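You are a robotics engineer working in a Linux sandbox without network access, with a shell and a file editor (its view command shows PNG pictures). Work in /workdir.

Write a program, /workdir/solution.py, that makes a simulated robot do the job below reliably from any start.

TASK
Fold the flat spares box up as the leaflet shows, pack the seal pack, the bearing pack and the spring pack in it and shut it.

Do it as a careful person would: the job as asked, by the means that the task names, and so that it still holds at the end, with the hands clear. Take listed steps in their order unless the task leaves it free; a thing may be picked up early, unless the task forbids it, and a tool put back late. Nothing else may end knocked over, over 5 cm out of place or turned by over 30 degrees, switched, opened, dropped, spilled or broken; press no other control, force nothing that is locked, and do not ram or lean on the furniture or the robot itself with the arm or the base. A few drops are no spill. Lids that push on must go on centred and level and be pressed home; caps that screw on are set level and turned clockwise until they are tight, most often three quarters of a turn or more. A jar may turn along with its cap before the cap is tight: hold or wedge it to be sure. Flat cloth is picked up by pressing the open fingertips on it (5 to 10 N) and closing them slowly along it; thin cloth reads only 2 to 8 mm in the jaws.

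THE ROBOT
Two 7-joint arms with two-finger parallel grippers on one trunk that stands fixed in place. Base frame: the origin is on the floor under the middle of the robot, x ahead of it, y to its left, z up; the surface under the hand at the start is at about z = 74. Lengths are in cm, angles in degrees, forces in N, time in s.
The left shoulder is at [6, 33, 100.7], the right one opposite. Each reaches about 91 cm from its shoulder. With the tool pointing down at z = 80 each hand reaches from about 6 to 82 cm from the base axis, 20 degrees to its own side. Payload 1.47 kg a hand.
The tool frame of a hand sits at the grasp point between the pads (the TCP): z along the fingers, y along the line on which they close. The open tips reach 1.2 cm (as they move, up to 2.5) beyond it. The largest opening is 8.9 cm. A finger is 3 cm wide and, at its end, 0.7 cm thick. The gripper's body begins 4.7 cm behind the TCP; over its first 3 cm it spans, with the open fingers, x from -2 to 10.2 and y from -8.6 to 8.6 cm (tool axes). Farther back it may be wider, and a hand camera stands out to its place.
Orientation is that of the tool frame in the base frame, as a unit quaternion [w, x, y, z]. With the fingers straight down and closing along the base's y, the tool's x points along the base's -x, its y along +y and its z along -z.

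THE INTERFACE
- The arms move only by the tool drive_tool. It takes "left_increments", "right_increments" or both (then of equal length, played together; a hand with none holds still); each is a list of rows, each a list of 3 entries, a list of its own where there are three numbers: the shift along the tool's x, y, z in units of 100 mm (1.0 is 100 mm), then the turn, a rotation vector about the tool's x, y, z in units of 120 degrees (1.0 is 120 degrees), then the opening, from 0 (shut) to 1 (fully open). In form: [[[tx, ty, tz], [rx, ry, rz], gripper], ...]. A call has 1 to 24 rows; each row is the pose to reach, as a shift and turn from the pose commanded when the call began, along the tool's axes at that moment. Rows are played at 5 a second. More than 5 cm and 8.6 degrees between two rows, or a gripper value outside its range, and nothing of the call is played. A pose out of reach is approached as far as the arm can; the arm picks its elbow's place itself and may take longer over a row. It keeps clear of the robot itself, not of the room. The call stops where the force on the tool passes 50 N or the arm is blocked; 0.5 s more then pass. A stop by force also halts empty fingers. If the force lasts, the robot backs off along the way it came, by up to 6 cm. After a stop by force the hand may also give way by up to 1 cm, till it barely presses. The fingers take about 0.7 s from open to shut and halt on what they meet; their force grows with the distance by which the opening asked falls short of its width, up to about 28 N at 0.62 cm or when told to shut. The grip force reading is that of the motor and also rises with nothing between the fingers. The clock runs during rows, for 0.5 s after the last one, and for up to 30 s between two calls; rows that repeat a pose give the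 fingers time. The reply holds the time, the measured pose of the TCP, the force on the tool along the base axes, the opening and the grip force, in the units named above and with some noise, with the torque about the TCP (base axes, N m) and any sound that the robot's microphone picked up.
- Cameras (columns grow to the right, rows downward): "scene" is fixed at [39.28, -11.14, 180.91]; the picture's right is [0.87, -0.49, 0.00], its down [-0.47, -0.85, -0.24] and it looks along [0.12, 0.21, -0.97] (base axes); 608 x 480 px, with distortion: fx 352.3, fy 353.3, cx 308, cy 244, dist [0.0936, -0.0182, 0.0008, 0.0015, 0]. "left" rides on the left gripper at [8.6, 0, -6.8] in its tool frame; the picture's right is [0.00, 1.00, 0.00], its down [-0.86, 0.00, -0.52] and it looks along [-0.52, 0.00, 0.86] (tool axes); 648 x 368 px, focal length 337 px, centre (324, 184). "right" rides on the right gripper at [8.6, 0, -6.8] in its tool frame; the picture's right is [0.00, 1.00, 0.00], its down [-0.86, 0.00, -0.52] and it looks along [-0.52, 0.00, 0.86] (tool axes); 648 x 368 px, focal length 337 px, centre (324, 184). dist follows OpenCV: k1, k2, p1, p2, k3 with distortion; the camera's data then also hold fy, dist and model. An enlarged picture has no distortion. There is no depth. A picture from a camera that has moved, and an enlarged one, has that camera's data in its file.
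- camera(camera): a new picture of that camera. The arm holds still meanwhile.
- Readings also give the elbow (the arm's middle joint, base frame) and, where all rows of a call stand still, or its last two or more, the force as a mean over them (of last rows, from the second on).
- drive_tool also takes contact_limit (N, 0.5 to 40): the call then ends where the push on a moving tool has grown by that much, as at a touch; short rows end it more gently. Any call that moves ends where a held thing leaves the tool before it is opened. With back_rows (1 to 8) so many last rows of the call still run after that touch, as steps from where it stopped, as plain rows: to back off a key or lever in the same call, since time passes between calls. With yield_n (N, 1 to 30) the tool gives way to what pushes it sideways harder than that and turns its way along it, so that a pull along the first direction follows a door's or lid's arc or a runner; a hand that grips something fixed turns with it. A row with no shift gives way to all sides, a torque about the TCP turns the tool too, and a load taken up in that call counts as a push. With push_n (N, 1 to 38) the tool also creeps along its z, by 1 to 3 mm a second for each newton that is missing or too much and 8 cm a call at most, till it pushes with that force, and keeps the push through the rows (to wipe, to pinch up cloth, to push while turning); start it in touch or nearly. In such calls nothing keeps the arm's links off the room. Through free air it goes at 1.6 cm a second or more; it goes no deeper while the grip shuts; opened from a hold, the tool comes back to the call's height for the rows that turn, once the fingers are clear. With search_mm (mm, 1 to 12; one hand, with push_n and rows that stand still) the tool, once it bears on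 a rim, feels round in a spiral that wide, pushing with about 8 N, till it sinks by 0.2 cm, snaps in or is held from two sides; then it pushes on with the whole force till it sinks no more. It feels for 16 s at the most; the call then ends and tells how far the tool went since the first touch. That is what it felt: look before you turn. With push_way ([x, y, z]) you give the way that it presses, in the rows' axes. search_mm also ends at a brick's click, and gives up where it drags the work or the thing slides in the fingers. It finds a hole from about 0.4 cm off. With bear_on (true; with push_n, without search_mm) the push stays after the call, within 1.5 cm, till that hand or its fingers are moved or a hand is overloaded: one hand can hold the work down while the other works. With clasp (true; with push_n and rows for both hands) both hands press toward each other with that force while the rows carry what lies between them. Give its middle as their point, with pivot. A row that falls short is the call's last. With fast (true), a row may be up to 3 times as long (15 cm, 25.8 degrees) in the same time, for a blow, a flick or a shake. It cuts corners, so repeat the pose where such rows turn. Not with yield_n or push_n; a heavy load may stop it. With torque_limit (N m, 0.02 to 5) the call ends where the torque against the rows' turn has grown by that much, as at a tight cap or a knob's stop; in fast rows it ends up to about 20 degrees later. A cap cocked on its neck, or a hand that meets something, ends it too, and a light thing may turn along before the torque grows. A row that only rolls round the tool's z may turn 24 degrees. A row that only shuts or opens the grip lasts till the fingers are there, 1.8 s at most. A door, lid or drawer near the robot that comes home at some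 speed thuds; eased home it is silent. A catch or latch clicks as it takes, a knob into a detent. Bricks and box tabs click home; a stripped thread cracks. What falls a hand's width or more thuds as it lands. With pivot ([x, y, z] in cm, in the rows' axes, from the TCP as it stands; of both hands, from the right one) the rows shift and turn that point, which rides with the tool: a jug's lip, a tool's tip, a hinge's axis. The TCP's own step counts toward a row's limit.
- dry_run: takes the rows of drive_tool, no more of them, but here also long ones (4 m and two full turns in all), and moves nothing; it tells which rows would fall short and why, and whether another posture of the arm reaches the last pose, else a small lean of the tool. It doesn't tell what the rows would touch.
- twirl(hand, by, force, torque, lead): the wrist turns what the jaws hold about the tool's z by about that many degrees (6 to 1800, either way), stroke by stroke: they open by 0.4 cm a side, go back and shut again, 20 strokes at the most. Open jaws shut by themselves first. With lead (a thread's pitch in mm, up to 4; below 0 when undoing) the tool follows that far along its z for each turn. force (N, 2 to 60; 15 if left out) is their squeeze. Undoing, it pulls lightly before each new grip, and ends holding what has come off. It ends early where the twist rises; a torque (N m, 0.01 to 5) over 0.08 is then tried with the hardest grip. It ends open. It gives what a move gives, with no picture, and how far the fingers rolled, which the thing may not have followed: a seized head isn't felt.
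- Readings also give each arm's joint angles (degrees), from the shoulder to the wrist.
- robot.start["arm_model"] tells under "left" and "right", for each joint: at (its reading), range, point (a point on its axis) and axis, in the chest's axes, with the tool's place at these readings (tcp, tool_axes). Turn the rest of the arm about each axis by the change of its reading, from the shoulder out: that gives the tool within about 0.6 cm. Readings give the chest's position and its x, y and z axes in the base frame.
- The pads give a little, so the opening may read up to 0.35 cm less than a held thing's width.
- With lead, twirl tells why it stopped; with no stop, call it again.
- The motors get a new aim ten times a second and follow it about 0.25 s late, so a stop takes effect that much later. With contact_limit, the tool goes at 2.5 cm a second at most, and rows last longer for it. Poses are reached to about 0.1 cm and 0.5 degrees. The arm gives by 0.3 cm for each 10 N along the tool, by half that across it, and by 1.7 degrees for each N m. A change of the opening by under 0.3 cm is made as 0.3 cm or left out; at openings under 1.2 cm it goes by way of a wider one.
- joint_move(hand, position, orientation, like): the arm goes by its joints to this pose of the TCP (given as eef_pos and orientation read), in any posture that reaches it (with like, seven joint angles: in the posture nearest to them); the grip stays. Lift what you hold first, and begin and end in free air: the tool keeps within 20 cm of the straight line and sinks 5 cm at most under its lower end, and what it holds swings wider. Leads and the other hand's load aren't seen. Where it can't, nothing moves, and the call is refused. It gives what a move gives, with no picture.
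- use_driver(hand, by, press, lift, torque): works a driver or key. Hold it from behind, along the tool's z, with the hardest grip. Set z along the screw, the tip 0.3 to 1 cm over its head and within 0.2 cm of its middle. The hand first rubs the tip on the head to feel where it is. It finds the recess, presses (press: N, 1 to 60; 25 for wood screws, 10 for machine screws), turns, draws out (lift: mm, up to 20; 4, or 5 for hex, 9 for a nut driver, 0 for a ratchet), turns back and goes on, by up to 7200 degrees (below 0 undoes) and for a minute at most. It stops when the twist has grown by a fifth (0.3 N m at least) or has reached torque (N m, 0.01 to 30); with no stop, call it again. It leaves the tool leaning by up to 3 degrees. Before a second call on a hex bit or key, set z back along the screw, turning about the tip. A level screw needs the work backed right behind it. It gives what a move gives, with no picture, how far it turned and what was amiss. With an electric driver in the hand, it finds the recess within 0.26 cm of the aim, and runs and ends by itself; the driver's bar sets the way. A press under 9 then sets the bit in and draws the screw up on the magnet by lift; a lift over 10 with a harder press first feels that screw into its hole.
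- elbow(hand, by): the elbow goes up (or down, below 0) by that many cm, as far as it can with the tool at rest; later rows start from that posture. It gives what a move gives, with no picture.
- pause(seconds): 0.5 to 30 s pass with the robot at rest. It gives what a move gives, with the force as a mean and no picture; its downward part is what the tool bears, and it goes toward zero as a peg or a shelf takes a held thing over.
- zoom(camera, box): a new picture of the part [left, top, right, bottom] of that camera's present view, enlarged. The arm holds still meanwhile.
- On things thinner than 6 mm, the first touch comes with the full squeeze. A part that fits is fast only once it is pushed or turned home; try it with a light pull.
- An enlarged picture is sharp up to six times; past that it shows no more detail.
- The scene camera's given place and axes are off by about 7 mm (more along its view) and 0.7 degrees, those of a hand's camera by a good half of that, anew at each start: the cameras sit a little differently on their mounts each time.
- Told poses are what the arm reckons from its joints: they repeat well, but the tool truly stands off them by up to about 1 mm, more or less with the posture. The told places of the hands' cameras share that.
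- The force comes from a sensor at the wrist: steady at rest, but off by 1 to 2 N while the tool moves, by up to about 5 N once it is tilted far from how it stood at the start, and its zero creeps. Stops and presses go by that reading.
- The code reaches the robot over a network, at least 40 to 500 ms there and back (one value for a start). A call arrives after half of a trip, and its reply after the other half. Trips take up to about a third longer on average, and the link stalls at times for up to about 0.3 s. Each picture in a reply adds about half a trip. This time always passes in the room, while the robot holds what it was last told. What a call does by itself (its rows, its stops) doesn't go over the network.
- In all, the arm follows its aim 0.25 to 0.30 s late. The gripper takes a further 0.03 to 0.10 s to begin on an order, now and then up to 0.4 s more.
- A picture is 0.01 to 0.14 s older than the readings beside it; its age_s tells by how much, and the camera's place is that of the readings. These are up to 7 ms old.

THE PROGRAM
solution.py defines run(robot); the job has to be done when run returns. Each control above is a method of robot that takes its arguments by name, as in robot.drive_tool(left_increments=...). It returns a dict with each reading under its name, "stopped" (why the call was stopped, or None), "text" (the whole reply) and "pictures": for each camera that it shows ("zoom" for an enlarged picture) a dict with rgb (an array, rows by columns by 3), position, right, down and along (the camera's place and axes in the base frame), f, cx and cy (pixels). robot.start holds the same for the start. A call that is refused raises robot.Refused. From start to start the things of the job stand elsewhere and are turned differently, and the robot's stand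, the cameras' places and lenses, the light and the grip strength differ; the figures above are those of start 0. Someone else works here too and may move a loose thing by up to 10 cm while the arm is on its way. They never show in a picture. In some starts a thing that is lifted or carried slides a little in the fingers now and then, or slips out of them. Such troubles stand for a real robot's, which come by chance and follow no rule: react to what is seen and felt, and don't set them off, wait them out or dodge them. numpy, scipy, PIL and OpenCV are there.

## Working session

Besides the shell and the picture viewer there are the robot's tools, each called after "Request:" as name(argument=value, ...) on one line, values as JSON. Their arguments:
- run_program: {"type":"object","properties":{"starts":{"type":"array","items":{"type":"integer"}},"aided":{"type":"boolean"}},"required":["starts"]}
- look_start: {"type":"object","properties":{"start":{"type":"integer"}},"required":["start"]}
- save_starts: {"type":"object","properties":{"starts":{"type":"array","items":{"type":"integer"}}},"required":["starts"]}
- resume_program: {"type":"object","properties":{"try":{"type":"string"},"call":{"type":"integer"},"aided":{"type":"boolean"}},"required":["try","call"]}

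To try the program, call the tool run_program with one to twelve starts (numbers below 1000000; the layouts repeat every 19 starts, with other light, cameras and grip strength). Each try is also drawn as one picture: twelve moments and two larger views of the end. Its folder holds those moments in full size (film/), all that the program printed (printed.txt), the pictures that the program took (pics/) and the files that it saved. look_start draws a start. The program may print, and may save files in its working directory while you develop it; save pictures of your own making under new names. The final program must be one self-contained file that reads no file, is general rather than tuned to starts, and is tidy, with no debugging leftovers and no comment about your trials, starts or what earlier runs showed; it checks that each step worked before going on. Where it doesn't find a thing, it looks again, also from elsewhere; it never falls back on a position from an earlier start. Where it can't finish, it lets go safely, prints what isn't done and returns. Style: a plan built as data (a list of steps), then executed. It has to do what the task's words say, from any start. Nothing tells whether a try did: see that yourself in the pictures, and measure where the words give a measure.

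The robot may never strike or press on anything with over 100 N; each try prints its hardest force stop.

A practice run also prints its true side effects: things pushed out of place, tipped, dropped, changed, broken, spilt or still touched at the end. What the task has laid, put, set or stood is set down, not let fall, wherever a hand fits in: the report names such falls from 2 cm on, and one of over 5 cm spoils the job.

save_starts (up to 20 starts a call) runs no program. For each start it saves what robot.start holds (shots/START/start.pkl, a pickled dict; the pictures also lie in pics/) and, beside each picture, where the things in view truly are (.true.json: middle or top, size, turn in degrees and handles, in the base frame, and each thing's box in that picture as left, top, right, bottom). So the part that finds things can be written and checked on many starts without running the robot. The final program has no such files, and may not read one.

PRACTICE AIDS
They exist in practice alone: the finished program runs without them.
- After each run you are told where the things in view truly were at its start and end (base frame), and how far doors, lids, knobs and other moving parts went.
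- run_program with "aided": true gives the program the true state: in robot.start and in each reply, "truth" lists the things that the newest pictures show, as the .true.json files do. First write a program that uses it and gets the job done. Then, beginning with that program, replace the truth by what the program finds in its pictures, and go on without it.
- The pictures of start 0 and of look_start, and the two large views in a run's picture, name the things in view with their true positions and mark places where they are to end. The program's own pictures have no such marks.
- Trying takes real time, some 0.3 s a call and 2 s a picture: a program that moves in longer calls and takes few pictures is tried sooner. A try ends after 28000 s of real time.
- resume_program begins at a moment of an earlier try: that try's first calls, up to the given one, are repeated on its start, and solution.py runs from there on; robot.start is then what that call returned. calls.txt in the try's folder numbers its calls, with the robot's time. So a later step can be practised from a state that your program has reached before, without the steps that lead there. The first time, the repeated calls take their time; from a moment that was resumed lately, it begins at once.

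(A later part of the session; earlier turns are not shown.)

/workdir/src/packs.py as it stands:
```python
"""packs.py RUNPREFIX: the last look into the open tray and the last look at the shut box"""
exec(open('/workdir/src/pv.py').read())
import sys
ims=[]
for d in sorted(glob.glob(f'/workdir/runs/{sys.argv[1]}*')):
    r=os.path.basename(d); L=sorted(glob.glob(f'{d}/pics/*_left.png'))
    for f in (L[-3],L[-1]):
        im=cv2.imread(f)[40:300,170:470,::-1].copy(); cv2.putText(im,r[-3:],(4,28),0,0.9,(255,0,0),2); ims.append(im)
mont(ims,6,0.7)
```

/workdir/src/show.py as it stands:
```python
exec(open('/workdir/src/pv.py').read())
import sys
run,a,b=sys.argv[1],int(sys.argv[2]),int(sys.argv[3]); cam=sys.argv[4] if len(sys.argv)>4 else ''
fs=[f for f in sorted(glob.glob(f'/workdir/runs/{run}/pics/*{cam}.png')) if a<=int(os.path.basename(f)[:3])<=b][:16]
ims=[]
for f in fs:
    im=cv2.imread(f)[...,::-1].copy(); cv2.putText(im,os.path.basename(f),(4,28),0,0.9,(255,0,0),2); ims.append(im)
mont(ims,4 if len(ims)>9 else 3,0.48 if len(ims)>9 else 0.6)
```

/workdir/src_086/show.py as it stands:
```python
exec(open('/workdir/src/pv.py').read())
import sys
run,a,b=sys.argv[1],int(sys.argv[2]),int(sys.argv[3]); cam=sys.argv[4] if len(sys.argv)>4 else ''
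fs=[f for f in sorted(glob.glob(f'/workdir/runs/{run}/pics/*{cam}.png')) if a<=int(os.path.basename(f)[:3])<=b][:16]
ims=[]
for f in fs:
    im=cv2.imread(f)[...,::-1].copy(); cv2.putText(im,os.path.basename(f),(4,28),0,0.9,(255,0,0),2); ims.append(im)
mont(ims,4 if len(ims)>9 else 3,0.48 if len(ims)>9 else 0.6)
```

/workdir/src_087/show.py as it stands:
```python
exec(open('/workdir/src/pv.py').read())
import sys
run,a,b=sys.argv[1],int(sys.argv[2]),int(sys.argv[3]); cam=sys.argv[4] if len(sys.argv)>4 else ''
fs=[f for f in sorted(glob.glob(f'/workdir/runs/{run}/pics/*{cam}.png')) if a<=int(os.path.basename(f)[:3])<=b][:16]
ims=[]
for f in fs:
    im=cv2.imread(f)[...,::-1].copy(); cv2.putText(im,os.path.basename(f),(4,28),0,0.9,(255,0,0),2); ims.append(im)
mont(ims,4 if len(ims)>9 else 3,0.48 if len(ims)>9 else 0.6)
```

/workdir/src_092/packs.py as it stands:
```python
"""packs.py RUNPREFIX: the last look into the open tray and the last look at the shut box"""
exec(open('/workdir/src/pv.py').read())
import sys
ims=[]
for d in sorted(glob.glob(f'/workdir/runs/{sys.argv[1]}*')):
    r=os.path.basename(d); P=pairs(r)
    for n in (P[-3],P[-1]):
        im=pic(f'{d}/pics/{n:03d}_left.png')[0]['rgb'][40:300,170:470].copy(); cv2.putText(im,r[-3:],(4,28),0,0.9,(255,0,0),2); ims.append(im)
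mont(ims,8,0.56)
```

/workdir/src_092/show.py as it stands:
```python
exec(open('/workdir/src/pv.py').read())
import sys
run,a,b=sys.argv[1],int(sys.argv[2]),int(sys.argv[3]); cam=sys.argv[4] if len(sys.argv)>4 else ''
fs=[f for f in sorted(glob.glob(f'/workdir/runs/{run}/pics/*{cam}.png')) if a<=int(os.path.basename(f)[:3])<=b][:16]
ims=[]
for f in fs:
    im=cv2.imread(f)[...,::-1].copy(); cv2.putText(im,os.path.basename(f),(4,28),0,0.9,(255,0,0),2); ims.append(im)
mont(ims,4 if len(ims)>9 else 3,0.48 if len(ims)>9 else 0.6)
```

```bash
cd /workdir/runs; for r in 059_start4 068_start24 068_start26 075_start27 075_start45; do echo == $r; grep -B2 "STOP.*50 N" $r/log.txt | cut -c1-170; done; echo; grep -n -A12 "^J fold the left side up" 074_start2*/log2.txt | grep -v "J " | cut -c1-175 | awk -F'log2.txt' '{print $1 $2}' | head -30
```

```text
== 059_start4
  [139] look 0.77/167 at 52.6 -8.6 90 err 0.03 0.07 -0.3 | rbe -13(+3)
   floor -0.03 [-1.  5. 31.]
   [148] STOP stopped in row 8 (right hand): the force on the tool passed its limit at 50 N (the readings are from after the stop); the commande
== 068_start24
  [90] look 0.80/136 at 52.1 -10.8 91 err 0.04 0.06 -0.1 | ls 22(+0)
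[90] t=150 fold the left side up
   [92] STOP stopped in row 8 (right hand): the force on the tool passed its limit at 50 N (the readings are from after the stop); the commande
== 068_start26
  [59] look 0.14/66 0.92/457 at 44.7 -14.5 712 err 0.22 -0.43 0.3 |
  [67] look 0.12/62 0.89/435 at 43.8 -15.1 1089 err 0.13 -0.48 0.3 |
   [71] STOP stopped in row 3 (right hand): the force on the tool passed its limit at 50 N (the readings are from after the stop); the commande
== 075_start27
  [59] look 0.79/406 at 45.9 -14.0 -23 err -0.20 0.11 -0.4 |
  [67] look 0.20/100 0.75/385 at 45.4 -14.9 -1 err -0.04 -0.00 -0.1 |
   [71] STOP stopped in row 4 (right hand): the force on the tool passed its limit at 50 N (the readings are from after the stop); the commande
== 075_start45
  [52] look 0.17/85 0.91/408 at 45.9 -12.9 -6 err -0.34 -0.00 -0.5 |
  [60] look 0.38/193 0.96/466 at 46.4 -13.9 16 err -0.19 0.36 -0.4 |
   [64] STOP stopped in row 8 (right hand): the force on the tool passed its limit at 50 N (the readings are from after the stop); the commande

074_start23/-139-186 drive l*[17.21 -0.03  0.67] g0.0/17 F[-0. -0.  1.] r [-1.79 -0.2   0.54] g0.0/14 F[-2.  6. 27.]
074_start23/-140-187 drive l*[ 8.97 -0.07  2.32] g0.0/14 F[12.  6. 14.] r [-1.84 -0.27  0.52] g0.0/14 F[-2.  4. 25.]
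074_start23/-141-188 pause l [ 8.81 -0.1   2.15] g0.0/14 F[8. 3. 8.] r [-1.86 -0.3   0.52] g0.0/14 F[-3.  5. 25.]
074_start23/-142-189 drive l*[13.19  0.01  7.03] g0.0/17 F[0. 0. 0.] r [-1.86 -0.3   0.52] g0.0/14 F[-3.  5. 26.]
074_start23/-143-190 drive l*[14.07  5.02 22.03] g0.0/16 F[-0.  0.  0.] r [-1.86 -0.31  0.52] g0.0/14 F[-2.  5. 25.]
074_start23/-145-193 drive l*[ 16.69 -10.34   5.45] g0.0/16 F[-0.  0. -0.] r [-1.78 -0.22  0.52] g0.0/13 F[-2.  5. 26.]
074_start23/-146-194 drive l*[ 6.41 -3.98  1.24] g0.0/16 F[-1. -0.  0.] r [-1.76 -0.22  0.52] g0.0/14 F[-2.  4. 27.] contact_limit
074_start23/-147-195 drive l*[ 6.94 -3.67  1.18] g0.0/16 F[-1. -0.  0.] r [-1.76 -0.24  0.52] g0.0/14 F[-2.  4. 27.] contact_limit
074_start23/-148-196 pause l [ 6.94 -3.67  1.18] g0.0/16 F[-1. -0.  0.] r [-1.76 -0.24  0.52] g0.0/14 F[-2.  4. 27.]
074_start23/-149-197 drive l*[ 5.06 -8.83  6.5 ] g0.0/16 F[-0.  0.  0.] r [-1.76 -0.24  0.52] g0.0/14 F[-1.  4. 26.]
074_start23/-150-198 drive l*[14.13  5.02 21.97] g0.0/16 F[-0. -0.  0.] r [-1.76 -0.24  0.52] g0.0/14 F[-2.  4. 27.]
--
074_start27/-176-234 drive l*[17.24 -0.04  0.57] g0.0/23 F[-0.  1.  0.] r [-1.95 -0.22  0.57] g0.0/22 F[-2.  6. 26.]
074_start27/-177-235 drive l*[ 8.86 -0.06  2.3 ] g0.0/22 F[ 9.  6. 10.] r [-1.97 -0.22  0.56] g0.0/22 F[-2.  5. 26.]
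074_start27/-178-236 pause l [ 8.7  -0.13  2.17] g0.0/22 F[7. 3. 7.] r [-1.99 -0.27  0.57] g0.0/22 F[-2.  4. 25.]
074_start27/-179-237 drive l*[13.13  0.01  7.06] g0.0/22 F[-0.  0.  0.] r [-1.99 -0.27  0.57] g0.0/22 F[-2.  4. 25.]
074_start27/-180-238 drive l*[14.08  5.04 22.09] g0.0/22 F[ 0.  0. -0.] r [-1.99 -0.28  0.57] g0.0/22 F[-3.  5. 27.]
074_start27/-182-241 drive l*[ 16.64 -10.39   5.46] g0.0/23 F[0. 0. 0.] r [-1.92 -0.19  0.57] g0.0/23 F[-3.  6. 27.]
074_start27/-183-242 drive l*[ 6.44 -4.04  1.28] g0.0/23 F[-0. -0. -0.] r [-1.91 -0.21  0.57] g0.0/22 F[-3.  5. 27.] contact_limit
074_start27/-184-243 drive l*[ 6.93 -3.65  1.24] g0.0/22 F[-0.  0.  0.] r [-1.9  -0.21  0.57] g0.0/22 F[-3.  5. 27.] contact_limit
074_start27/-185-244 pause l [ 6.93 -3.66  1.23] g0.0/23 F[-1.  0.  0.] r [-1.9  -0.21  0.57] g0.0/22 F[-3.  5. 27.]
074_start27/-186-245 drive l*[ 5.04 -8.84  6.55] g0.0/22 F[-0.  0. -0.] r [-1.9  -0.21  0.57] g0.0/22 F[-2.  4. 26.]
074_start27/-187-246 drive l*[14.1   5.   22.05] g0.0/23 F[0. 0. 0.] r [-1.9  -0.22  0.57] g0.0/22 F[-2.  4. 26.]
--
074_start28/-182-240 drive l*[17.29  0.04  0.57] g0.0/23 F[-0.  0.  0.] r [-1.75 -0.16  0.6 ] g0.0/22 F[-2.  6. 28.]
074_start28/-183-241 drive l*[9.06 0.01 2.23] g0.0/22 F[10.  6. 11.] r [-1.75 -0.18  0.6 ] g0.0/22 F[-2.  5. 27.]
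074_start28/-184-242 pause l [ 8.9  -0.06  2.07] g0.0/22 F[8. 3. 8.] r [-1.79 -0.25  0.59] g0.0/21 F[-2.  5. 27.]
074_start28/-185-243 drive l*[13.19  0.05  7.04] g0.0/22 F[0. 0. 0.] r [-1.79 -0.25  0.6 ] g0.0/22 F[-2.  5. 27.]
074_start28/-186-244 drive l*[14.08  5.35 21.98] g0.0/22 F[0. 0. 0.] r [-1.79 -0.25  0.59] g0.0/22 F[-2.  5. 27.]
074_start28/-188-247 drive l*[ 16.62 -10.33   5.48] g0.0/23 F[0. 0. 0.] r [-1.76 -0.19  0.59] g0.0/22 F[-2.  5. 27.]
```

Request:
run_program(starts=[257,258,259,260,299,262,263,264,265,266])

```text
start 257: the program ran to its end; ended at 901 s after 418 calls; force stops 0; side effects: none; picture: runs/093_start257/film.png
truly, at the start (base frame, cm): flat spares box middle [54.8, 12.9, 74.1], turned -120.0 degrees; seal pack middle [46.0, 37.0, 74.9], turned -168.0 degrees; flat spares box inside top [55.0, 12.8, 74.3], turned -120.0 degrees; bearing pack middle [37.6, 1.6, 74.9], turned 47.0 degrees; spring pack middle [66.6, -14.8, 74.9], turned 140.0 degrees; flat spares box inner wall middle [42.4, 19.9, 74.1], turned to -0.0 degrees (shut 90.0, open 0.0); flat spares box wall top middle [44.7, 18.6, 74.1], turned to -0.0 degrees (shut 90.0, open 0.0); flat spares box front wall middle [47.1, 17.2, 74.1], turned to -0.0 degrees (shut 90.0, open 0.0); flat spares box right front ear middle [40.8, 6.4, 74.1], turned to -0.0 degrees (shut 90.0, open 0.0); flat spares box right side middle [48.6, 2.0, 74.1], turned to 0.0 degrees (shut 90.0, open 0.0); flat spares box left front ear middle [53.2, 28.2, 74.1], turned to -0.0 degrees (shut 90.0, open 0.0); flat spares box right back ear middle [56.3, -2.4, 74.1], turned to 0.0 degrees (shut 90.0, open 0.0); flat spares box left side middle [61.0, 23.8, 74.1],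 turned to 0.0 degrees (shut 90.0, open 0.0); flat spares box right lid wing middle [64.3, -5.7, 74.1], turned to 0.0 degrees (shut 90.0, open 0.0); flat spares box back wall middle [62.5, 8.5, 74.1], turned to -0.0 degrees (shut 90.0, open 0.0); flat spares box left back ear middle [68.6, 19.5, 74.1], turned to 0.0 degrees (shut 90.0, open 0.0)
truly, at the end (base frame, cm): flat spares box right lid wing middle [52.4, 3.7, 77.0], turned to 89.0 degrees (shut 90.0, open 0.0); flat spares box left lid wing middle [52.6, -15.6, 77.0], turned to 92.0 degrees (shut 90.0, open 0.0); flat spares box right side middle [52.9, 4.1, 76.6], turned to 89.9 degrees (shut 90.0, open 0.0); flat spares box left side middle [53.1, -16.1, 76.6], turned to 91.0 degrees (shut 90.0, open 0.0); flat spares box lid middle [52.3, -6.0, 78.7], turned to 94.5 degrees (shut 90.0, open 0.0); flat spares box wall top middle [59.1, -5.9, 79.0], turned to 80.6 degrees (shut 90.0, open 0.0); flat spares box back wall middle [46.5, -6.1, 76.6], turned to 87.5 degrees (shut 90.0, open 0.0); flat spares box lid flap middle [58.3, -5.9, 76.6], turned to 85.2 degrees (shut 90.0, open 0.0); flat spares box inner wall middle [58.7, -5.9, 76.7], turned to 98.4 degrees (shut 90.0, open 0.0); flat spares box front wall middle [59.4, -5.9, 76.6], turned to 89.5 degrees (shut 90.0, open 0.0)
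truly, parts that move: flat spares box inner wall turns from 90 (shut) to 0 (open) degrees: -0 at the start, -0 to 108.8 on the way, 98.4 at the end; flat spares box wall top turns from 90 (shut) to 0 (open) degrees: -0 at the start, -0 to 97.9 on the way, 80.6 at the end; flat spares box front wall turns from 90 (shut) to 0 (open) degrees: -0 at the start, -0 to 91.3 on the way, 89.5 at the end; flat spares box right front ear turns from 90 (shut) to 0 (open) degrees: -0 at the start, -27.9 to 151.3 on the way, 89.6 at the end; flat spares box right side turns from 90 (shut) to 0 (open) degrees: 0 at the start, 0 to 146.5 on the way, 89.9 at the end; flat spares box left front ear turns from 90 (shut) to 0 (open) degrees: -0 at the start, -27.9 to 148.2 on the way, 89.6 at the end; flat spares box right back ear turns from 90 (shut) to 0 (open) degrees: 0 at the start, -27.9 to 161.7 on the way, 89.4 at the end; flat spares box left side turns from 90 (shut) to 0 (open) degrees: 0 at the start, 0 to 146.3 on the way, 91 at the end
The box is folded, packed and shut.

start 258: the program ran to its end; ended at 873 s after 413 calls; force stops 0; side effects: none; picture: runs/093_start258/film.png
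truly, at the start (base frame, cm): flat spares box middle [54.4, 5.1, 74.1], turned -93.0 degrees; seal pack middle [58.8, 29.8, 74.9], turned 98.0 degrees; flat spares box inside top [54.6, 5.1, 74.3], turned -93.0 degrees; bearing pack middle [60.4, -21.6, 74.9], turned 26.0 degrees; spring pack middle [72.3, -16.5, 74.9], turned -169.0 degrees; flat spares box right front ear middle [44.8, -6.9, 74.1], turned to -0.0 degrees (shut 90.0, open 0.0); flat spares box left front ear middle [46.1, 18.1, 74.1], turned to -0.0 degrees (shut 90.0, open 0.0); flat spares box right side middle [53.7, -7.4, 74.1], turned to 0.0 degrees (shut 90.0, open 0.0); flat spares box left side middle [55.1, 17.6, 74.1], turned to 0.0 degrees (shut 90.0, open 0.0); flat spares box inner wall middle [40.2, 5.9, 74.1], turned to -0.0 degrees (shut 90.0, open 0.0); flat spares box wall top middle [42.9, 5.7, 74.1], turned to -0.0 degrees (shut 90.0, open 0.0); flat spares box front wall middle [45.6, 5.6, 74.1], turned to -0.0 degrees (shut 90.0, open 0.0); flat spares box right back ear middle [62.5, -7.9, 74.1], turned to 0.0 degrees (shut 90.0, open 0.0); flat spares box left back ear middle [63.9, 17.1, 74.1], turned to 0.0 degrees (shut 90.0, open 0.0); flat spares box back wall middle [63.2, 4.6, 74.1], turned to -0.0 degrees (shut 90.0, open 0.0); flat spares box right lid wing middle [71.2, -7.3, 74.1], turned to 0.0 degrees (shut 90.0, open 0.0)
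truly, at the end (base frame, cm): flat spares box middle [53.8, -5.4, 74.1], turned 91.0 degrees; flat spares box inside top [53.6, -5.4, 74.3], turned 91.0 degrees; flat spares box right lid wing middle [53.1, 4.2, 77.1], turned to 91.7 degrees (shut 90.0, open 0.0); flat spares box left lid wing middle [53.6, -15.1, 77.1], turned to 91.7 degrees (shut 90.0, open 0.0); flat spares box right side middle [53.5, 4.8, 76.6], turned to 90.0 degrees (shut 90.0, open 0.0); flat spares box left side middle [54.0, -15.5, 76.6], turned to 90.4 degrees (shut 90.0, open 0.0); flat spares box lid middle [53.1, -5.4, 78.9], turned to 93.1 degrees (shut 90.0, open 0.0); flat spares box wall top middle [59.9, -5.3, 79.0], turned to 80.6 degrees (shut 90.0, open 0.0); flat spares box back wall middle [47.3, -5.6, 76.6], turned to 87.4 degrees (shut 90.0, open 0.0); flat spares box lid flap middle [59.0, -5.3, 76.9], turned to 86.6 degrees (shut 90.0, open 0.0); flat spares box inner wall middle [59.5, -5.3, 76.7], turned to 98.4 degrees (shut 90.0, open 0.0); flat spares box front wall middle [60.2, -5.2, 76.6], turned to 89.5 degrees (shut 90.0, open 0.0)
truly, parts that move: flat spares box right front ear turns from 90 (shut) to 0 (open) degrees: -0 at the start, -27.9 to 149.2 on the way, 89.6 at the end; flat spares box left front ear turns from 90 (shut) to 0 (open) degrees: -0 at the start, -27.9 to 147.1 on the way, 89.6 at the end; flat spares box right side turns from 90 (shut) to 0 (open) degrees: 0 at the start, 0 to 146.6 on the way, 90 at the end; flat spares box left side turns from 90 (shut) to 0 (open) degrees: 0 at the start, 0 to 146.6 on the way, 90.4 at the end; flat spares box inner wall turns from 90 (shut) to 0 (open) degrees: -0 at the start, -0 to 108.6 on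 the way, 98.4 at the end; flat spares box wall top turns from 90 (shut) to 0 (open) degrees: -0 at the start, -0 to 97.9 on the way, 80.6 at the end; flat spares box front wall turns from 90 (shut) to 0 (open) degrees: -0 at the start, -0 to 91.7 on the way, 89.5 at the end; flat spares box right back ear turns from 90 (shut) to 0 (open) degrees: 0 at the start, -27.9 to 160.9 on the way, 89.4 at the end
The box is folded, packed and shut.

start 259: the program ran to its end; ended at 728 s after 345 calls; force stops 0; side effects: none; picture: runs/093_start259/film.png
truly, at the start (base frame, cm): flat spares box middle [57.9, -12.9, 74.1], turned 49.0 degrees; seal pack middle [70.8, 29.4, 74.9], turned -93.0 degrees; flat spares box inside top [57.8, -12.8, 74.3], turned 49.0 degrees; bearing pack middle [72.2, -36.7, 74.9], turned -119.0 degrees; spring pack middle [49.4, -32.5, 74.9], turned 50.0 degrees; flat spares box left front ear middle [56.5, -28.3, 74.1], turned to -0.0 degrees (shut 90.0, open 0.0); flat spares box right lid wing middle [52.3, 7.2, 74.1], turned to 0.0 degrees (shut 90.0, open 0.0); flat spares box lid flap middle [39.0, 3.5, 74.1], turned to 0.0 degrees (shut 90.0, open 0.0); flat spares box left side middle [49.7, -22.4, 74.1], turned to 0.0 degrees (shut 90.0, open 0.0); flat spares box lid middle [45.0, -1.7, 74.1], turned to -0.0 degrees (shut 90.0, open 0.0); flat spares box right back ear middle [59.5, 2.3, 74.1], turned to 0.0 degrees (shut 90.0, open 0.0); flat spares box left back ear middle [43.0, -16.6, 74.1], turned to 0.0 degrees (shut 90.0, open 0.0); flat spares box back wall middle [51.2, -7.1, 74.1], turned to -0.0 degrees (shut 90.0, open 0.0); flat spares box front wall middle [64.6, -18.7, 74.1], turned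 to -0.0 degrees (shut 90.0, open 0.0); flat spares box wall top middle [66.6, -20.5, 74.1], turned to -0.0 degrees (shut 90.0, open 0.0); flat spares box inner wall middle [68.7, -22.2, 74.1], turned to -0.0 degrees (shut 90.0, open 0.0)
truly, at the end (base frame, cm): flat spares box inside top [53.2, -5.7, 74.3], turned 91.0 degrees; flat spares box right lid wing middle [52.7, 3.9, 77.0], turned to 93.4 degrees (shut 90.0, open 0.0); flat spares box left lid wing middle [53.1, -15.3, 77.0], turned to 93.2 degrees (shut 90.0, open 0.0); flat spares box right side middle [53.1, 4.5, 76.6], turned to 89.8 degrees (shut 90.0, open 0.0); flat spares box left side middle [53.5, -15.8, 76.6], turned to 91.3 degrees (shut 90.0, open 0.0); flat spares box lid middle [52.6, -5.7, 78.8], turned to 93.8 degrees (shut 90.0, open 0.0); flat spares box wall top middle [59.4, -5.6, 79.0], turned to 80.7 degrees (shut 90.0, open 0.0); flat spares box back wall middle [46.8, -5.8, 76.6], turned to 87.5 degrees (shut 90.0, open 0.0); flat spares box lid flap middle [58.6, -5.6, 76.7], turned to 85.9 degrees (shut 90.0, open 0.0); flat spares box inner wall middle [59.1, -5.6, 76.7], turned to 98.3 degrees (shut 90.0, open 0.0); flat spares box front wall middle [59.8, -5.6, 76.6], turned to 89.5 degrees (shut 90.0, open 0.0)
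truly, parts that move: flat spares box left front ear turns from 90 (shut) to 0 (open) degrees: -0 at the start, -24.3 to 148.6 on the way, 89.6 at the end; flat spares box right lid wing turns from 90 (shut) to 0 (open) degrees: 0 at the start, 0 to 158.4 on the way, 93.4 at the end; flat spares box lid flap turns from 90 (shut) to 0 (open) degrees: 0 at the start, 0 to 100.3 on the way, 85.9 at the end; flat spares box left side turns from 90 (shut) to 0 (open) degrees: 0 at the start, 0 to 144.8 on the way, 91.3 at the end; flat spares box lid turns from 90 (shut) to 0 (open) degrees: -0 at the start, -1.1 to 93.8 on the way, 93.8 at the end; flat spares box right back ear turns from 90 (shut) to 0 (open) degrees: 0 at the start, -27 to 160.5 on the way, 89.4 at the end; flat spares box left back ear turns from 90 (shut) to 0 (open) degrees: 0 at the start, -24.2 to 157.8 on the way, 89.5 at the end; flat spares box back wall turns from 90 (shut) to 0 (open) degrees: -0 at the start, -0.5 to 90.7 on the way, 87.5 at the end
The box is folded, packed and shut.

start 260: the program ran to its end; ended at 783 s after 344 calls; force stops 0; side effects: none; picture: runs/093_start260/film.png
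truly, at the start (base frame, cm): flat spares box middle [59.3, -1.1, 74.1], turned 61.0 degrees; seal pack middle [60.9, 25.5, 74.9], turned 96.0 degrees; flat spares box inside top [59.2, -1.0, 74.3], turned 61.0 degrees; bearing pack middle [55.1, -25.0, 74.9], turned -5.0 degrees; spring pack middle [64.7, -34.4, 74.9], turned -128.0 degrees; flat spares box left back ear middle [45.5, -7.7, 74.1], turned to 0.0 degrees (shut 90.0, open 0.0); flat spares box left side middle [53.1, -12.1, 74.1], turned to 0.0 degrees (shut 90.0, open 0.0); flat spares box lid middle [44.4, 7.3, 74.1], turned to -0.0 degrees (shut 90.0, open 0.0); flat spares box lid flap middle [37.5, 11.2, 74.1], turned to -0.0 degrees (shut 90.0, open 0.0); flat spares box left lid wing middle [38.5, -2.6, 74.1], turned to 0.0 degrees (shut 90.0, open 0.0); flat spares box right lid wing middle [49.8, 17.4, 74.1], turned to 0.0 degrees (shut 90.0, open 0.0); flat spares box back wall middle [51.6, 3.2, 74.1], turned to -0.0 degrees (shut 90.0, open 0.0); flat spares box left front ear middle [61.0, -16.5, 74.1], turned to -0.0 degrees (shut 90.0, open 0.0); flat spares box right back ear middle [57.8, 14.1, 74.1], turned to 0.0 degrees (shut 90.0, open 0.0); flat spares box right side middle [65.5, 9.8, 74.1], turned to 0.0 degrees (shut 90.0, open 0.0); flat spares box front wall middle [67.0, -5.4, 74.1], turned to -0.0 degrees (shut 90.0, open 0.0)
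truly, at the end (base frame, cm): flat spares box left lid wing middle [53.2, -15.3, 77.1], turned to 95.5 degrees (shut 90.0, open 0.0); flat spares box right lid wing middle [53.3, 3.8, 77.1], turned to 95.6 degrees (shut 90.0, open 0.0); flat spares box left side middle [53.6, -15.8, 76.6], turned to 90.9 degrees (shut 90.0, open 0.0); flat spares box right side middle [53.8, 4.4, 76.6], turned to 90.1 degrees (shut 90.0, open 0.0); flat spares box lid middle [53.0, -5.7, 78.8], turned to 93.7 degrees (shut 90.0, open 0.0); flat spares box wall top middle [59.8, -5.8, 79.0], turned to 80.7 degrees (shut 90.0, open 0.0); flat spares box back wall middle [47.2, -5.7, 76.6], turned to 87.5 degrees (shut 90.0, open 0.0); flat spares box lid flap middle [59.0, -5.8, 76.7], turned to 86.0 degrees (shut 90.0, open 0.0); flat spares box inner wall middle [59.4, -5.8, 76.7], turned to 98.4 degrees (shut 90.0, open 0.0); flat spares box front wall middle [60.1, -5.8, 76.6], turned to 89.5 degrees (shut 90.0, open 0.0)
truly, parts that move: flat spares box left back ear turns from 90 (shut) to 0 (open) degrees: 0 at the start, -27.4 to 160.1 on the way, 89.5 at the end; flat spares box left side turns from 90 (shut) to 0 (open) degrees: 0 at the start, 0 to 145.9 on the way, 90.9 at the end; flat spares box lid turns from 90 (shut) to 0 (open) degrees: -0 at the start, -1.2 to 93.7 on the way, 93.7 at the end; flat spares box lid flap turns from 90 (shut) to 0 (open) degrees: -0 at the start, -0 to 104.7 on the way, 86 at the end; flat spares box left lid wing turns from 90 (shut) to 0 (open) degrees: 0 at the start, 0 to 161.1 on the way, 95.5 at the end; flat spares box right lid wing turns from 90 (shut) to 0 (open) degrees: 0 at the start, -0.1 to 161.5 on the way, 95.6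 at the end; flat spares box back wall turns from 90 (shut) to 0 (open) degrees: -0 at the start, -0.5 to 90.7 on the way, 87.5 at the end; flat spares box left front ear turns from 90 (shut) to 0 (open) degrees: -0 at the start, -27.4 to 150.3 on the way, 89.6 at the end
The box is folded, packed and shut.

start 299: the program ran to its end; ended at 1005 s after 427 calls; force stops 0; side effects: none; picture: runs/093_start299/film.png
truly, at the start (base frame, cm): flat spares box middle [63.3, 0.6, 74.1], turned -13.0 degrees; seal pack middle [64.6, 35.1, 74.9], turned 55.0 degrees; flat spares box inside top [63.3, 0.7, 74.3], turned -13.0 degrees; bearing pack middle [55.0, -24.2, 74.9], turned 179.0 degrees; spring pack middle [55.6, -35.5, 74.9], turned 21.0 degrees; flat spares box left back ear middle [53.1, 12.0, 74.1], turned to 0.0 degrees (shut 90.0, open 0.0); flat spares box left front ear middle [49.0, -5.3, 74.1], turned to -0.0 degrees (shut 90.0, open 0.0); flat spares box left side middle [51.0, 3.4, 74.1], turned to 0.0 degrees (shut 90.0, open 0.0); flat spares box left lid wing middle [56.1, 20.1, 74.1], turned to 0.0 degrees (shut 90.0, open 0.0); flat spares box inner wall middle [60.0, -13.3, 74.1], turned to -0.0 degrees (shut 90.0, open 0.0); flat spares box wall top middle [60.6, -10.7, 74.1], turned to -0.0 degrees (shut 90.0, open 0.0); flat spares box front wall middle [61.3, -8.0, 74.1], turned to -0.0 degrees (shut 90.0, open 0.0); flat spares box back wall middle [65.3, 9.2, 74.1], turned to -0.0 degrees (shut 90.0, open 0.0); flat spares box lid middle [67.2, 17.2, 74.1], turned to -0.0 degrees (shut 90.0, open 0.0); flat spares box lid flap middle [69.0, 24.9, 74.1], turned to 0.0 degrees (shut 90.0, open 0.0); flat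 spares box right front ear middle [73.5, -11.0, 74.1], turned to -0.0 degrees (shut 90.0, open 0.0)
truly, at the end (base frame, cm): flat spares box inside top [53.6, -6.5, 74.3], turned 91.0 degrees; flat spares box left lid wing middle [53.4, -16.2, 76.9], turned to 91.4 degrees (shut 90.0, open 0.0); flat spares box right lid wing middle [53.1, 2.8, 76.9], turned to 102.2 degrees (shut 90.0, open 0.0); flat spares box left side middle [53.9, -16.6, 76.6], turned to 91.3 degrees (shut 90.0, open 0.0); flat spares box right side middle [53.6, 3.6, 76.6], turned to 90.3 degrees (shut 90.0, open 0.0); flat spares box lid middle [53.1, -6.5, 78.7], turned to 95.2 degrees (shut 90.0, open 0.0); flat spares box wall top middle [59.9, -6.4, 79.0], turned to 80.6 degrees (shut 90.0, open 0.0); flat spares box back wall middle [47.3, -6.6, 76.6], turned to 87.6 degrees (shut 90.0, open 0.0); flat spares box inner wall middle [59.5, -6.4, 76.7], turned to 98.4 degrees (shut 90.0, open 0.0); flat spares box lid flap middle [59.0, -6.4, 76.4], turned to 84.5 degrees (shut 90.0, open 0.0); flat spares box front wall middle [60.2, -6.4, 76.6], turned to 89.5 degrees (shut 90.0, open 0.0)
truly, parts that move: flat spares box left back ear turns from 90 (shut) to 0 (open) degrees: 0 at the start, -27.9 to 159.4 on the way, 89.7 at the end; flat spares box left front ear turns from 90 (shut) to 0 (open) degrees: -0 at the start, -27.9 to 151.3 on the way, 89.6 at the end; flat spares box left side turns from 90 (shut) to 0 (open) degrees: 0 at the start, 0 to 146.5 on the way, 91.3 at the end; flat spares box left lid wing turns from 90 (shut) to 0 (open) degrees: 0 at the start, 0 to 154 on the way, 91.4 at the end; flat spares box inner wall turns from 90 (shut) to 0 (open) degrees: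 -0 at the start, -0 to 109 on the way, 98.4 at the end; flat spares box wall top turns from 90 (shut) to 0 (open) degrees: -0 at the start, -0 to 97.7 on the way, 80.6 at the end; flat spares box front wall turns from 90 (shut) to 0 (open) degrees: -0 at the start, -0 to 91.1 on the way, 89.5 at the end; flat spares box back wall turns from 90 (shut) to 0 (open) degrees: -0 at the start, -0.9 to 90.7 on the way, 87.6 at the end
fold the left wing in: it did not work
pack the seal pack: stopped in row 16 (left hand): the held thing left the tool; the commanded pose is now the measured one
pack the seal pack: stopped in row 2 (left hand): the force on the tool changed by as much as was asked; the commanded pose now lies on the row's line, as far along as the tool got
The box is folded, packed and shut.

start 262: the program ran to its end; ended at 956 s after 418 calls; force stops 0; side effects: none; picture: runs/093_start262/film.png
truly, at the start (base frame, cm): flat spares box middle [59.7, -4.9, 74.1], turned -143.0 degrees; seal pack middle [58.6, 27.8, 74.9], turned -174.0 degrees; flat spares box inside top [59.8, -5.0, 74.3], turned -143.0 degrees; bearing pack middle [55.4, -25.3, 74.9], turned 97.0 degrees; spring pack middle [46.9, -30.5, 74.9], turned -14.0 degrees; flat spares box inner wall middle [51.1, 6.5, 74.1], turned to -0.0 degrees (shut 90.0, open 0.0); flat spares box wall top middle [52.7, 4.4, 74.1], turned to -0.0 degrees (shut 90.0, open 0.0); flat spares box front wall middle [54.4, 2.2, 74.1], turned to -0.0 degrees (shut 90.0, open 0.0); flat spares box right back ear middle [54.9, -19.4, 74.1], turned to 0.0 degrees (shut 90.0, open 0.0); flat spares box right front ear middle [44.2, -5.2, 74.1], turned to -0.0 degrees (shut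 90.0, open 0.0); flat spares box right side middle [49.6, -12.4, 74.1], turned to 0.0 degrees (shut 90.0, open 0.0); flat spares box left front ear middle [64.3, 9.8, 74.1], turned to -0.0 degrees (shut 90.0, open 0.0); flat spares box right lid wing middle [60.9, -25.7, 74.1], turned to 0.0 degrees (shut 90.0, open 0.0); flat spares box left side middle [69.7, 2.6, 74.1], turned to 0.0 degrees (shut 90.0, open 0.0); flat spares box back wall middle [65.0, -12.0, 74.1], turned to -0.0 degrees (shut 90.0, open 0.0); flat spares box lid middle [69.9, -18.6, 74.1], turned to -0.0 degrees (shut 90.0, open 0.0)
truly, at the end (base frame, cm): flat spares box inside top [53.2, -6.8, 74.3], turned 87.0 degrees; flat spares box left lid wing middle [52.4, -16.5, 77.1], turned to 88.7 degrees (shut 90.0, open 0.0); flat spares box right lid wing middle [53.3, 2.9, 77.1], turned to 88.8 degrees (shut 90.0, open 0.0); flat spares box left side middle [52.9, -16.9, 76.6], turned to 90.9 degrees (shut 90.0, open 0.0); flat spares box right side middle [53.8, 3.3, 76.6], turned to 89.9 degrees (shut 90.0, open 0.0); flat spares box lid middle [52.6, -6.8, 78.8], turned to 93.5 degrees (shut 90.0, open 0.0); flat spares box wall top middle [59.4, -7.1, 79.0], turned to 81.2 degrees (shut 90.0, open 0.0); flat spares box back wall middle [46.8, -6.5, 76.6], turned to 87.4 degrees (shut 90.0, open 0.0); flat spares box lid flap middle [58.6, -7.1, 76.8], turned to 86.2 degrees (shut 90.0, open 0.0); flat spares box inner wall middle [59.0, -7.1, 76.7], turned to 97.9 degrees (shut 90.0, open 0.0); flat spares box front wall middle [59.8, -7.1, 76.6], turned to 89.5 degrees (shut 90.0, open 0.0)
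truly, parts that move: flat spares box inner wall turns from 90 (shut) to 0 (open) degrees: -0 at the start, -0 to 109.4 on the way, 97.9 at the end; flat spares box wall top turns from 90 (shut) to 0 (open) degrees: -0 at the start, -0 to 97.5 on the way, 81.2 at the end; flat spares box front wall turns from 90 (shut) to 0 (open) degrees: -0 at the start, -0 to 91.2 on the way, 89.5 at the end; flat spares box right back ear turns from 90 (shut) to 0 (open) degrees: 0 at the start, -27.9 to 159.7 on the way, 89.4 at the end; flat spares box right front ear turns from 90 (shut) to 0 (open) degrees: -0 at the start, -27.9 to 149.9 on the way, 89.6 at the end; flat spares box right side turns from 90 (shut) to 0 (open) degrees: 0 at the start, 0 to 146.7 on the way, 89.9 at the end; flat spares box left front ear turns from 90 (shut) to 0 (open) degrees: -0 at the start, -26.3 to 152.6 on the way, 89.6 at the end; flat spares box right lid wing turns from 90 (shut) to 0 (open) degrees: 0 at the start, 0 to 150.7 on the way, 88.8 at the end
pack the bearing pack: it did not work
The box is folded, packed and shut.

start 263: the program ran to its end; ended at 810 s after 368 calls; force stops 0; side effects: none; picture: runs/093_start263/film.png
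truly, at the start (base frame, cm): flat spares box middle [51.6, 16.2, 74.1], turned 82.0 degrees; seal pack middle [42.5, 41.0, 74.9], turned -66.0 degrees; flat spares box inside top [51.5, 16.2, 74.3], turned 82.0 degrees; bearing pack middle [46.4, -3.4, 74.9], turned 140.0 degrees; spring pack middle [44.4, -21.2, 74.9], turned -146.0 degrees; flat spares box right back ear middle [44.6, 29.8, 74.1], turned to 0.0 degrees (shut 90.0, open 0.0); flat spares box right side middle [53.3, 28.6, 74.1], turned to 0.0 degrees (shut 90.0, open 0.0); flat spares box right lid wing middle [35.9, 29.9, 74.1], turned to 0.0 degrees (shut 90.0, open 0.0); flat spares box back wall middle [42.9, 17.4, 74.1], turned to -0.0 degrees (shut 90.0, open 0.0); flat spares box right front ear middle [62.2, 27.4, 74.1], turned to -0.0 degrees (shut 90.0, open 0.0); flat spares box left side middle [50.0, 3.7, 74.1], turned to 0.0 degrees (shut 90.0, open 0.0); flat spares box lid middle [34.7, 18.5, 74.1], turned to -0.0 degrees (shut 90.0, open 0.0); flat spares box left back ear middle [41.3, 4.9, 74.1], turned to 0.0 degrees (shut 90.0, open 0.0); flat spares box left front ear middle [58.9, 2.6, 74.1], turned to -0.0 degrees (shut 90.0, open 0.0); flat spares box front wall middle [60.4, 15.0, 74.1], turned to -0.0 degrees (shut 90.0, open 0.0); flat spares box lid flap middle [26.9, 19.5, 74.1], turned to -0.0 degrees (shut 90.0, open 0.0)
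truly, at the end (base frame, cm): flat spares box left lid wing middle [52.9, -15.2, 76.9], turned to 91.0 degrees (shut 90.0, open 0.0); flat spares box right lid wing middle [53.1, 4.1, 76.9], turned to 92.0 degrees (shut 90.0, open 0.0); flat spares box left side middle [53.4, -15.7, 76.6], turned to 90.4 degrees (shut 90.0, open 0.0); flat spares box right side middle [53.6, 4.6, 76.6], turned to 89.7 degrees (shut 90.0, open 0.0); flat spares box lid middle [52.8, -5.6, 78.7], turned to 94.9 degrees (shut 90.0, open 0.0); flat spares box wall top middle [59.6, -5.6, 79.0], turned to 80.8 degrees (shut 90.0, open 0.0); flat spares box back wall middle [47.0, -5.5, 76.6], turned to 87.5 degrees (shut 90.0, open 0.0); flat spares box inner wall middle [59.2, -5.6, 76.7], turned to 98.2 degrees (shut 90.0, open 0.0); flat spares box lid flap middle [58.7, -5.6, 76.5], turned to 84.8 degrees (shut 90.0, open 0.0); flat spares box front wall middle [59.9, -5.6, 76.6], turned to 89.5 degrees (shut 90.0, open 0.0)
truly, parts that move: flat spares box right back ear turns from 90 (shut) to 0 (open) degrees: 0 at the start, -24.5 to 160.9 on the way, 89.4 at the end; flat spares box right side turns from 90 (shut) to 0 (open) degrees: 0 at the start, 0 to 144.9 on the way, 89.7 at the end; flat spares box right lid wing turns from 90 (shut) to 0 (open) degrees: 0 at the start, 0 to 156.2 on the way, 92 at the end; flat spares box back wall turns from 90 (shut) to 0 (open) degrees: -0 at the start, -0.6 to 90.7 on the way, 87.5 at the end; flat spares box right front ear turns from 90 (shut) to 0 (open) degrees: -0 at the start, -24.6 to 150.5 on the way, 89.6 at the end; flat spares box left side turns from 90 (shut) to 0 (open) degrees: 0 at the start, 0 to 144.9 on the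 way, 90.4 at the end; flat spares box lid turns from 90 (shut) to 0 (open) degrees: -0 at the start, -0 to 94.9 on the way, 94.9 at the end; flat spares box left back ear turns from 90 (shut) to 0 (open) degrees: 0 at the start, -24.6 to 162.9 on the way, 89.4 at the end
set the packs aside: the fingers missed the bearing pack
The box is folded, packed and shut.

start 264: the program ran to its end; ended at 844 s after 398 calls; force stops 0; side effects: none; picture: runs/093_start264/film.png
truly, at the start (base frame, cm): flat spares box middle [45.2, -6.6, 74.1], turned -100.0 degrees; seal pack middle [46.6, 21.1, 74.9], turned 58.0 degrees; flat spares box inside top [45.4, -6.6, 74.3], turned -100.0 degrees; bearing pack middle [47.8, -46.2, 74.9], turned 38.0 degrees; spring pack middle [44.8, -31.1, 74.9], turned 152.0 degrees; flat spares box left side middle [47.3, 5.8, 74.1], turned to 0.0 degrees (shut 90.0, open 0.0); flat spares box left front ear middle [38.5, 7.3, 74.1], turned to -0.0 degrees (shut 90.0, open 0.0); flat spares box left back ear middle [56.0, 4.3, 74.1], turned to 0.0 degrees (shut 90.0, open 0.0); flat spares box front wall middle [36.5, -5.1, 74.1], turned to -0.0 degrees (shut 90.0, open 0.0); flat spares box wall top middle [33.8, -4.6, 74.1], turned to -0.0 degrees (shut 90.0, open 0.0); flat spares box inner wall middle [31.1, -4.1, 74.1], turned to -0.0 degrees (shut 90.0, open 0.0); flat spares box back wall middle [53.9, -8.1, 74.1], turned to -0.0 degrees (shut 90.0, open 0.0); flat spares box left lid wing middle [64.3, 1.7, 74.1], turned to 0.0 degrees (shut 90.0, open 0.0); flat spares box right side middle [43.0, -19.0, 74.1], turned to 0.0 degrees (shut 90.0, open 0.0); flat spares box right back ear middle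 [51.7, -20.4, 74.1], turned to 0.0 degrees (shut 90.0, open 0.0); flat spares box lid middle [62.1, -9.5, 74.1], turned to -0.0 degrees (shut 90.0, open 0.0)
truly, at the end (base frame, cm): flat spares box inside top [53.1, -6.6, 74.3], turned 89.0 degrees; flat spares box left lid wing middle [52.6, -16.4, 77.1], turned to 88.2 degrees (shut 90.0, open 0.0); flat spares box right lid wing middle [53.0, 3.1, 77.1], turned to 90.1 degrees (shut 90.0, open 0.0); flat spares box left side middle [53.0, -16.7, 76.6], turned to 91.4 degrees (shut 90.0, open 0.0); flat spares box right side middle [53.4, 3.6, 76.6], turned to 89.8 degrees (shut 90.0, open 0.0); flat spares box lid middle [52.5, -6.6, 78.9], turned to 93.4 degrees (shut 90.0, open 0.0); flat spares box wall top middle [59.3, -6.7, 79.0], turned to 80.6 degrees (shut 90.0, open 0.0); flat spares box back wall middle [46.7, -6.5, 76.6], turned to 87.4 degrees (shut 90.0, open 0.0); flat spares box lid flap middle [58.5, -6.7, 76.8], turned to 86.3 degrees (shut 90.0, open 0.0); flat spares box inner wall middle [59.0, -6.7, 76.7], turned to 98.4 degrees (shut 90.0, open 0.0); flat spares box front wall middle [59.7, -6.7, 76.6], turned to 89.5 degrees (shut 90.0, open 0.0)
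truly, parts that move: flat spares box left side turns from 90 (shut) to 0 (open) degrees: 0 at the start, 0 to 146.6 on the way, 91.4 at the end; flat spares box left front ear turns from 90 (shut) to 0 (open) degrees: -0 at the start, -27.9 to 150.7 on the way, 89.6 at the end; flat spares box left back ear turns from 90 (shut) to 0 (open) degrees: 0 at the start, -27.9 to 159.7 on the way, 89.5 at the end; flat spares box front wall turns from 90 (shut) to 0 (open) degrees: -0 at the start, -0 to 91.8 on the way, 89.5 at the end; flat spares box wall top turns from 90 (shut) to 0 (open) degrees: -0 at the start, -0 to 97.7 on the way, 80.6 at the end; flat spares box inner wall turns from 90 (shut) to 0 (open) degrees: -0 at the start, -0 to 109 on the way, 98.4 at the end; flat spares box back wall turns from 90 (shut) to 0 (open) degrees: -0 at the start, -0.5 to 90.7 on the way, 87.4 at the end; flat spares box left lid wing turns from 90 (shut) to 0 (open) degrees: 0 at the start, -0.2 to 149.3 on the way, 88.2 at the end
The box is folded, packed and shut.

start 265: the program ran to its end; ended at 988 s after 395 calls; force stops 0; side effects: none; picture: runs/093_start265/film.png
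truly, at the start (base frame, cm): flat spares box middle [53.0, -3.6, 74.1], turned -157.0 degrees; seal pack middle [45.5, 19.9, 74.9], turned 44.0 degrees; flat spares box inside top [53.1, -3.8, 74.3], turned -157.0 degrees; bearing pack middle [58.3, -41.6, 74.9], turned 163.0 degrees; spring pack middle [81.3, -31.8, 74.9], turned 82.0 degrees; flat spares box inner wall middle [47.4, 9.5, 74.1], turned to -0.0 degrees (shut 90.0, open 0.0); flat spares box wall top middle [48.4, 7.0, 74.1], turned to -0.0 degrees (shut 90.0, open 0.0); flat spares box front wall middle [49.5, 4.5, 74.1], turned to -0.0 degrees (shut 90.0, open 0.0); flat spares box right lid wing middle [49.4, -24.2, 74.1], turned to 0.0 degrees (shut 90.0, open 0.0); flat spares box right front ear middle [37.9, -0.4, 74.1], turned to -0.0 degrees (shut 90.0, open 0.0); flat spares box left front ear middle [61.0, 9.6, 74.1], turned to -0.0 degrees (shut 90.0, open 0.0); flat spares box right back ear middle [45.0, -16.7, 74.1], turned to 0.0 degrees (shut 90.0, open 0.0); flat spares box right side middle [41.5, -8.6, 74.1], turned to 0.0 degrees (shut 90.0, open 0.0); flat spares box left side middle [64.6, 1.4, 74.1], turned to 0.0 degrees (shut 90.0, open 0.0); flat spares box lid flap middle [63.0, -26.5, 74.1], turned to 0.0 degrees (shut 90.0, open 0.0); flat spares box lid middle [59.8, -19.3, 74.1], turned to -0.0 degrees (shut 90.0, open 0.0)
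truly, at the end (base frame, cm): flat spares box right lid wing middle [52.7, 4.4, 77.1], turned to 91.3 degrees (shut 90.0, open 0.0); flat spares box left lid wing middle [53.2, -14.9, 77.1], turned to 90.9 degrees (shut 90.0, open 0.0); flat spares box right side middle [53.2, 4.9, 76.6], turned to 89.7 degrees (shut 90.0, open 0.0); flat spares box left side middle [53.7, -15.3, 76.6], turned to 91.2 degrees (shut 90.0, open 0.0); flat spares box right back ear middle [47.2, 2.1, 76.6], turned to 89.4 degrees (shut 90.0, open 0.0); flat spares box lid middle [52.7, -5.2, 78.8], turned to 93.7 degrees (shut 90.0, open 0.0); flat spares box wall top middle [59.5, -5.1, 79.0], turned to 80.9 degrees (shut 90.0, open 0.0); flat spares box back wall middle [46.9, -5.4, 76.6], turned to 87.4 degrees (shut 90.0, open 0.0); flat spares box lid flap middle [58.7, -5.1, 76.7], turned to 86.0 degrees (shut 90.0, open 0.0); flat spares box inner wall middle [59.2, -5.1, 76.7], turned to 98.1 degrees (shut 90.0, open 0.0); flat spares box front wall middle [59.9, -5.1, 76.6], turned to 89.5 degrees (shut 90.0, open 0.0)
truly, parts that move: flat spares box inner wall turns from 90 (shut) to 0 (open) degrees: -0 at the start, -0 to 109 on the way, 98.1 at the end; flat spares box wall top turns from 90 (shut) to 0 (open) degrees: -0 at the start, -0 to 97.5 on the way, 80.9 at the end; flat spares box front wall turns from 90 (shut) to 0 (open) degrees: -0 at the start, -0 to 91.1 on the way, 89.5 at the end; flat spares box right lid wing turns from 90 (shut) to 0 (open) degrees: 0 at the start, -0.2 to 155 on the way, 91.3 at the end; flat spares box right front ear turns from 90 (shut) to 0 (open) degrees: -0 at the start, -28 to 150.8 on the way, 89.6 at the end; flat spares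 box left front ear turns from 90 (shut) to 0 (open) degrees: -0 at the start, -27.9 to 149.6 on the way, 89.6 at the end; flat spares box right back ear turns from 90 (shut) to 0 (open) degrees: 0 at the start, -27.9 to 160 on the way, 89.4 at the end; flat spares box right side turns from 90 (shut) to 0 (open) degrees: 0 at the start, 0 to 146.7 on the way, 89.7 at the end
pack the bearing pack: it did not work
The box is folded, packed and shut.

start 266: the program ran to its end; ended at 857 s after 420 calls; force stops 0; side effects: none; picture: runs/093_start266/film.png
truly, at the start (base frame, cm): flat spares box middle [56.6, 10.1, 74.1], turned -113.0 degrees; seal pack middle [52.6, 38.3, 74.9], turned -52.0 degrees; flat spares box inside top [56.8, 10.1, 74.3], turned -113.0 degrees; bearing pack middle [48.0, -8.1, 74.9], turned -16.0 degrees; spring pack middle [56.1, -22.4, 74.9], turned -174.0 degrees; flat spares box right back ear middle [59.7, -4.9, 74.1], turned to 0.0 degrees (shut 90.0, open 0.0); flat spares box right side middle [51.6, -1.4, 74.1], turned to 0.0 degrees (shut 90.0, open 0.0); flat spares box right front ear middle [43.4, 2.2, 74.1], turned to -0.0 degrees (shut 90.0, open 0.0); flat spares box right lid wing middle [68.1, -7.3, 74.1], turned to 0.0 degrees (shut 90.0, open 0.0); flat spares box inner wall middle [43.5, 15.8, 74.1], turned to -0.0 degrees (shut 90.0, open 0.0); flat spares box wall top middle [46.0, 14.7, 74.1], turned to -0.0 degrees (shut 90.0, open 0.0); flat spares box left front ear middle [53.3, 25.2, 74.1], turned to -0.0 degrees (shut 90.0, open 0.0); flat spares box front wall middle [48.5, 13.6, 74.1], turned to -0.0 degrees (shut 90.0, open 0.0); flat spares box back wall middle [64.7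, 6.6, 74.1], turned to -0.0 degrees (shut 90.0, open 0.0); flat spares box lid middle [72.4, 3.4, 74.1], turned to -0.0 degrees (shut 90.0, open 0.0); flat spares box left side middle [61.6, 21.7, 74.1], turned to 0.0 degrees (shut 90.0, open 0.0)
truly, at the end (base frame, cm): flat spares box left lid wing middle [53.2, -14.6, 76.9], turned to 91.0 degrees (shut 90.0, open 0.0); flat spares box right lid wing middle [52.2, 4.7, 76.9], turned to 92.8 degrees (shut 90.0, open 0.0); flat spares box left side middle [53.7, -15.0, 76.6], turned to 90.8 degrees (shut 90.0, open 0.0); flat spares box right side middle [52.7, 5.3, 76.6], turned to 89.6 degrees (shut 90.0, open 0.0); flat spares box lid middle [52.5, -4.9, 78.7], turned to 94.6 degrees (shut 90.0, open 0.0); flat spares box wall top middle [59.3, -4.6, 79.0], turned to 80.6 degrees (shut 90.0, open 0.0); flat spares box back wall middle [46.7, -5.2, 76.6], turned to 87.5 degrees (shut 90.0, open 0.0); flat spares box inner wall middle [58.9, -4.6, 76.7], turned to 98.4 degrees (shut 90.0, open 0.0); flat spares box lid flap middle [58.5, -4.6, 76.5], turned to 85.1 degrees (shut 90.0, open 0.0); flat spares box front wall middle [59.6, -4.6, 76.6], turned to 89.5 degrees (shut 90.0, open 0.0)
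truly, parts that move: flat spares box right back ear turns from 90 (shut) to 0 (open) degrees: 0 at the start, -26.2 to 164.2 on the way, 89.5 at the end; flat spares box right side turns from 90 (shut) to 0 (open) degrees: 0 at the start, 0 to 145.5 on the way, 89.6 at the end; flat spares box right front ear turns from 90 (shut) to 0 (open) degrees: -0 at the start, -26.2 to 154.3 on the way, 89.6 at the end; flat spares box right lid wing turns from 90 (shut) to 0 (open) degrees: 0 at the start, -0.5 to 157 on the way, 92.8 at the end; flat spares box inner wall turns from 90 (shut) to 0 (open) degrees: -0 at the start, -0 to 108.9 on the way, 98.4 at the end; flat spares box wall top turns from 90 (shut) to 0 (open) degrees: -0 at the start, -0 to 97.8 on the way, 80.6 at the end; flat spares box left front ear turns from 90 (shut) to 0 (open) degrees: -0 at the start, -27.9 to 147.6 on the way, 89.6 at the end; flat spares box front wall turns from 90 (shut) to 0 (open) degrees: -0 at the start, -0 to 91.4 on the way, 89.5 at the end
The box is folded, packed and shut.
```

```bash
cd /workdir; cmp solution.py solution_092.py && cmp solution.py runs/093_start299/solution.py && echo same
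cd src; ./py packs.py 093; cp /tmp/m.png /tmp/m093.png; ls ../runs/093_start299/pics/*.png | xargs -n1 basename | awk -F_ '$1>320' | tr '\n' ' '; ./py show.py 093_start299 335 385 left; cp /tmp/m.png /tmp/m299.png
```

```text
same
331_left.png 332_right.png 345_left.png 347_right.png 359_left.png 361_right.png 372_left.png 373_right.png 377_left.png 386_left.png 387_right.png 390_left.png 396_left.png 397_right.png 399_left.png 400_right.png 402_left.png 409_left.png 410_right.png 413_left.png 422_left.png 425_left.png 426_right.png 429_right.png 437_right.png 441_left.png 442_right.png 446_right.png 454_right.png 457_left.png 458_right.png 478_left.png 479_right.png 480_left.png 481_right.png 
```

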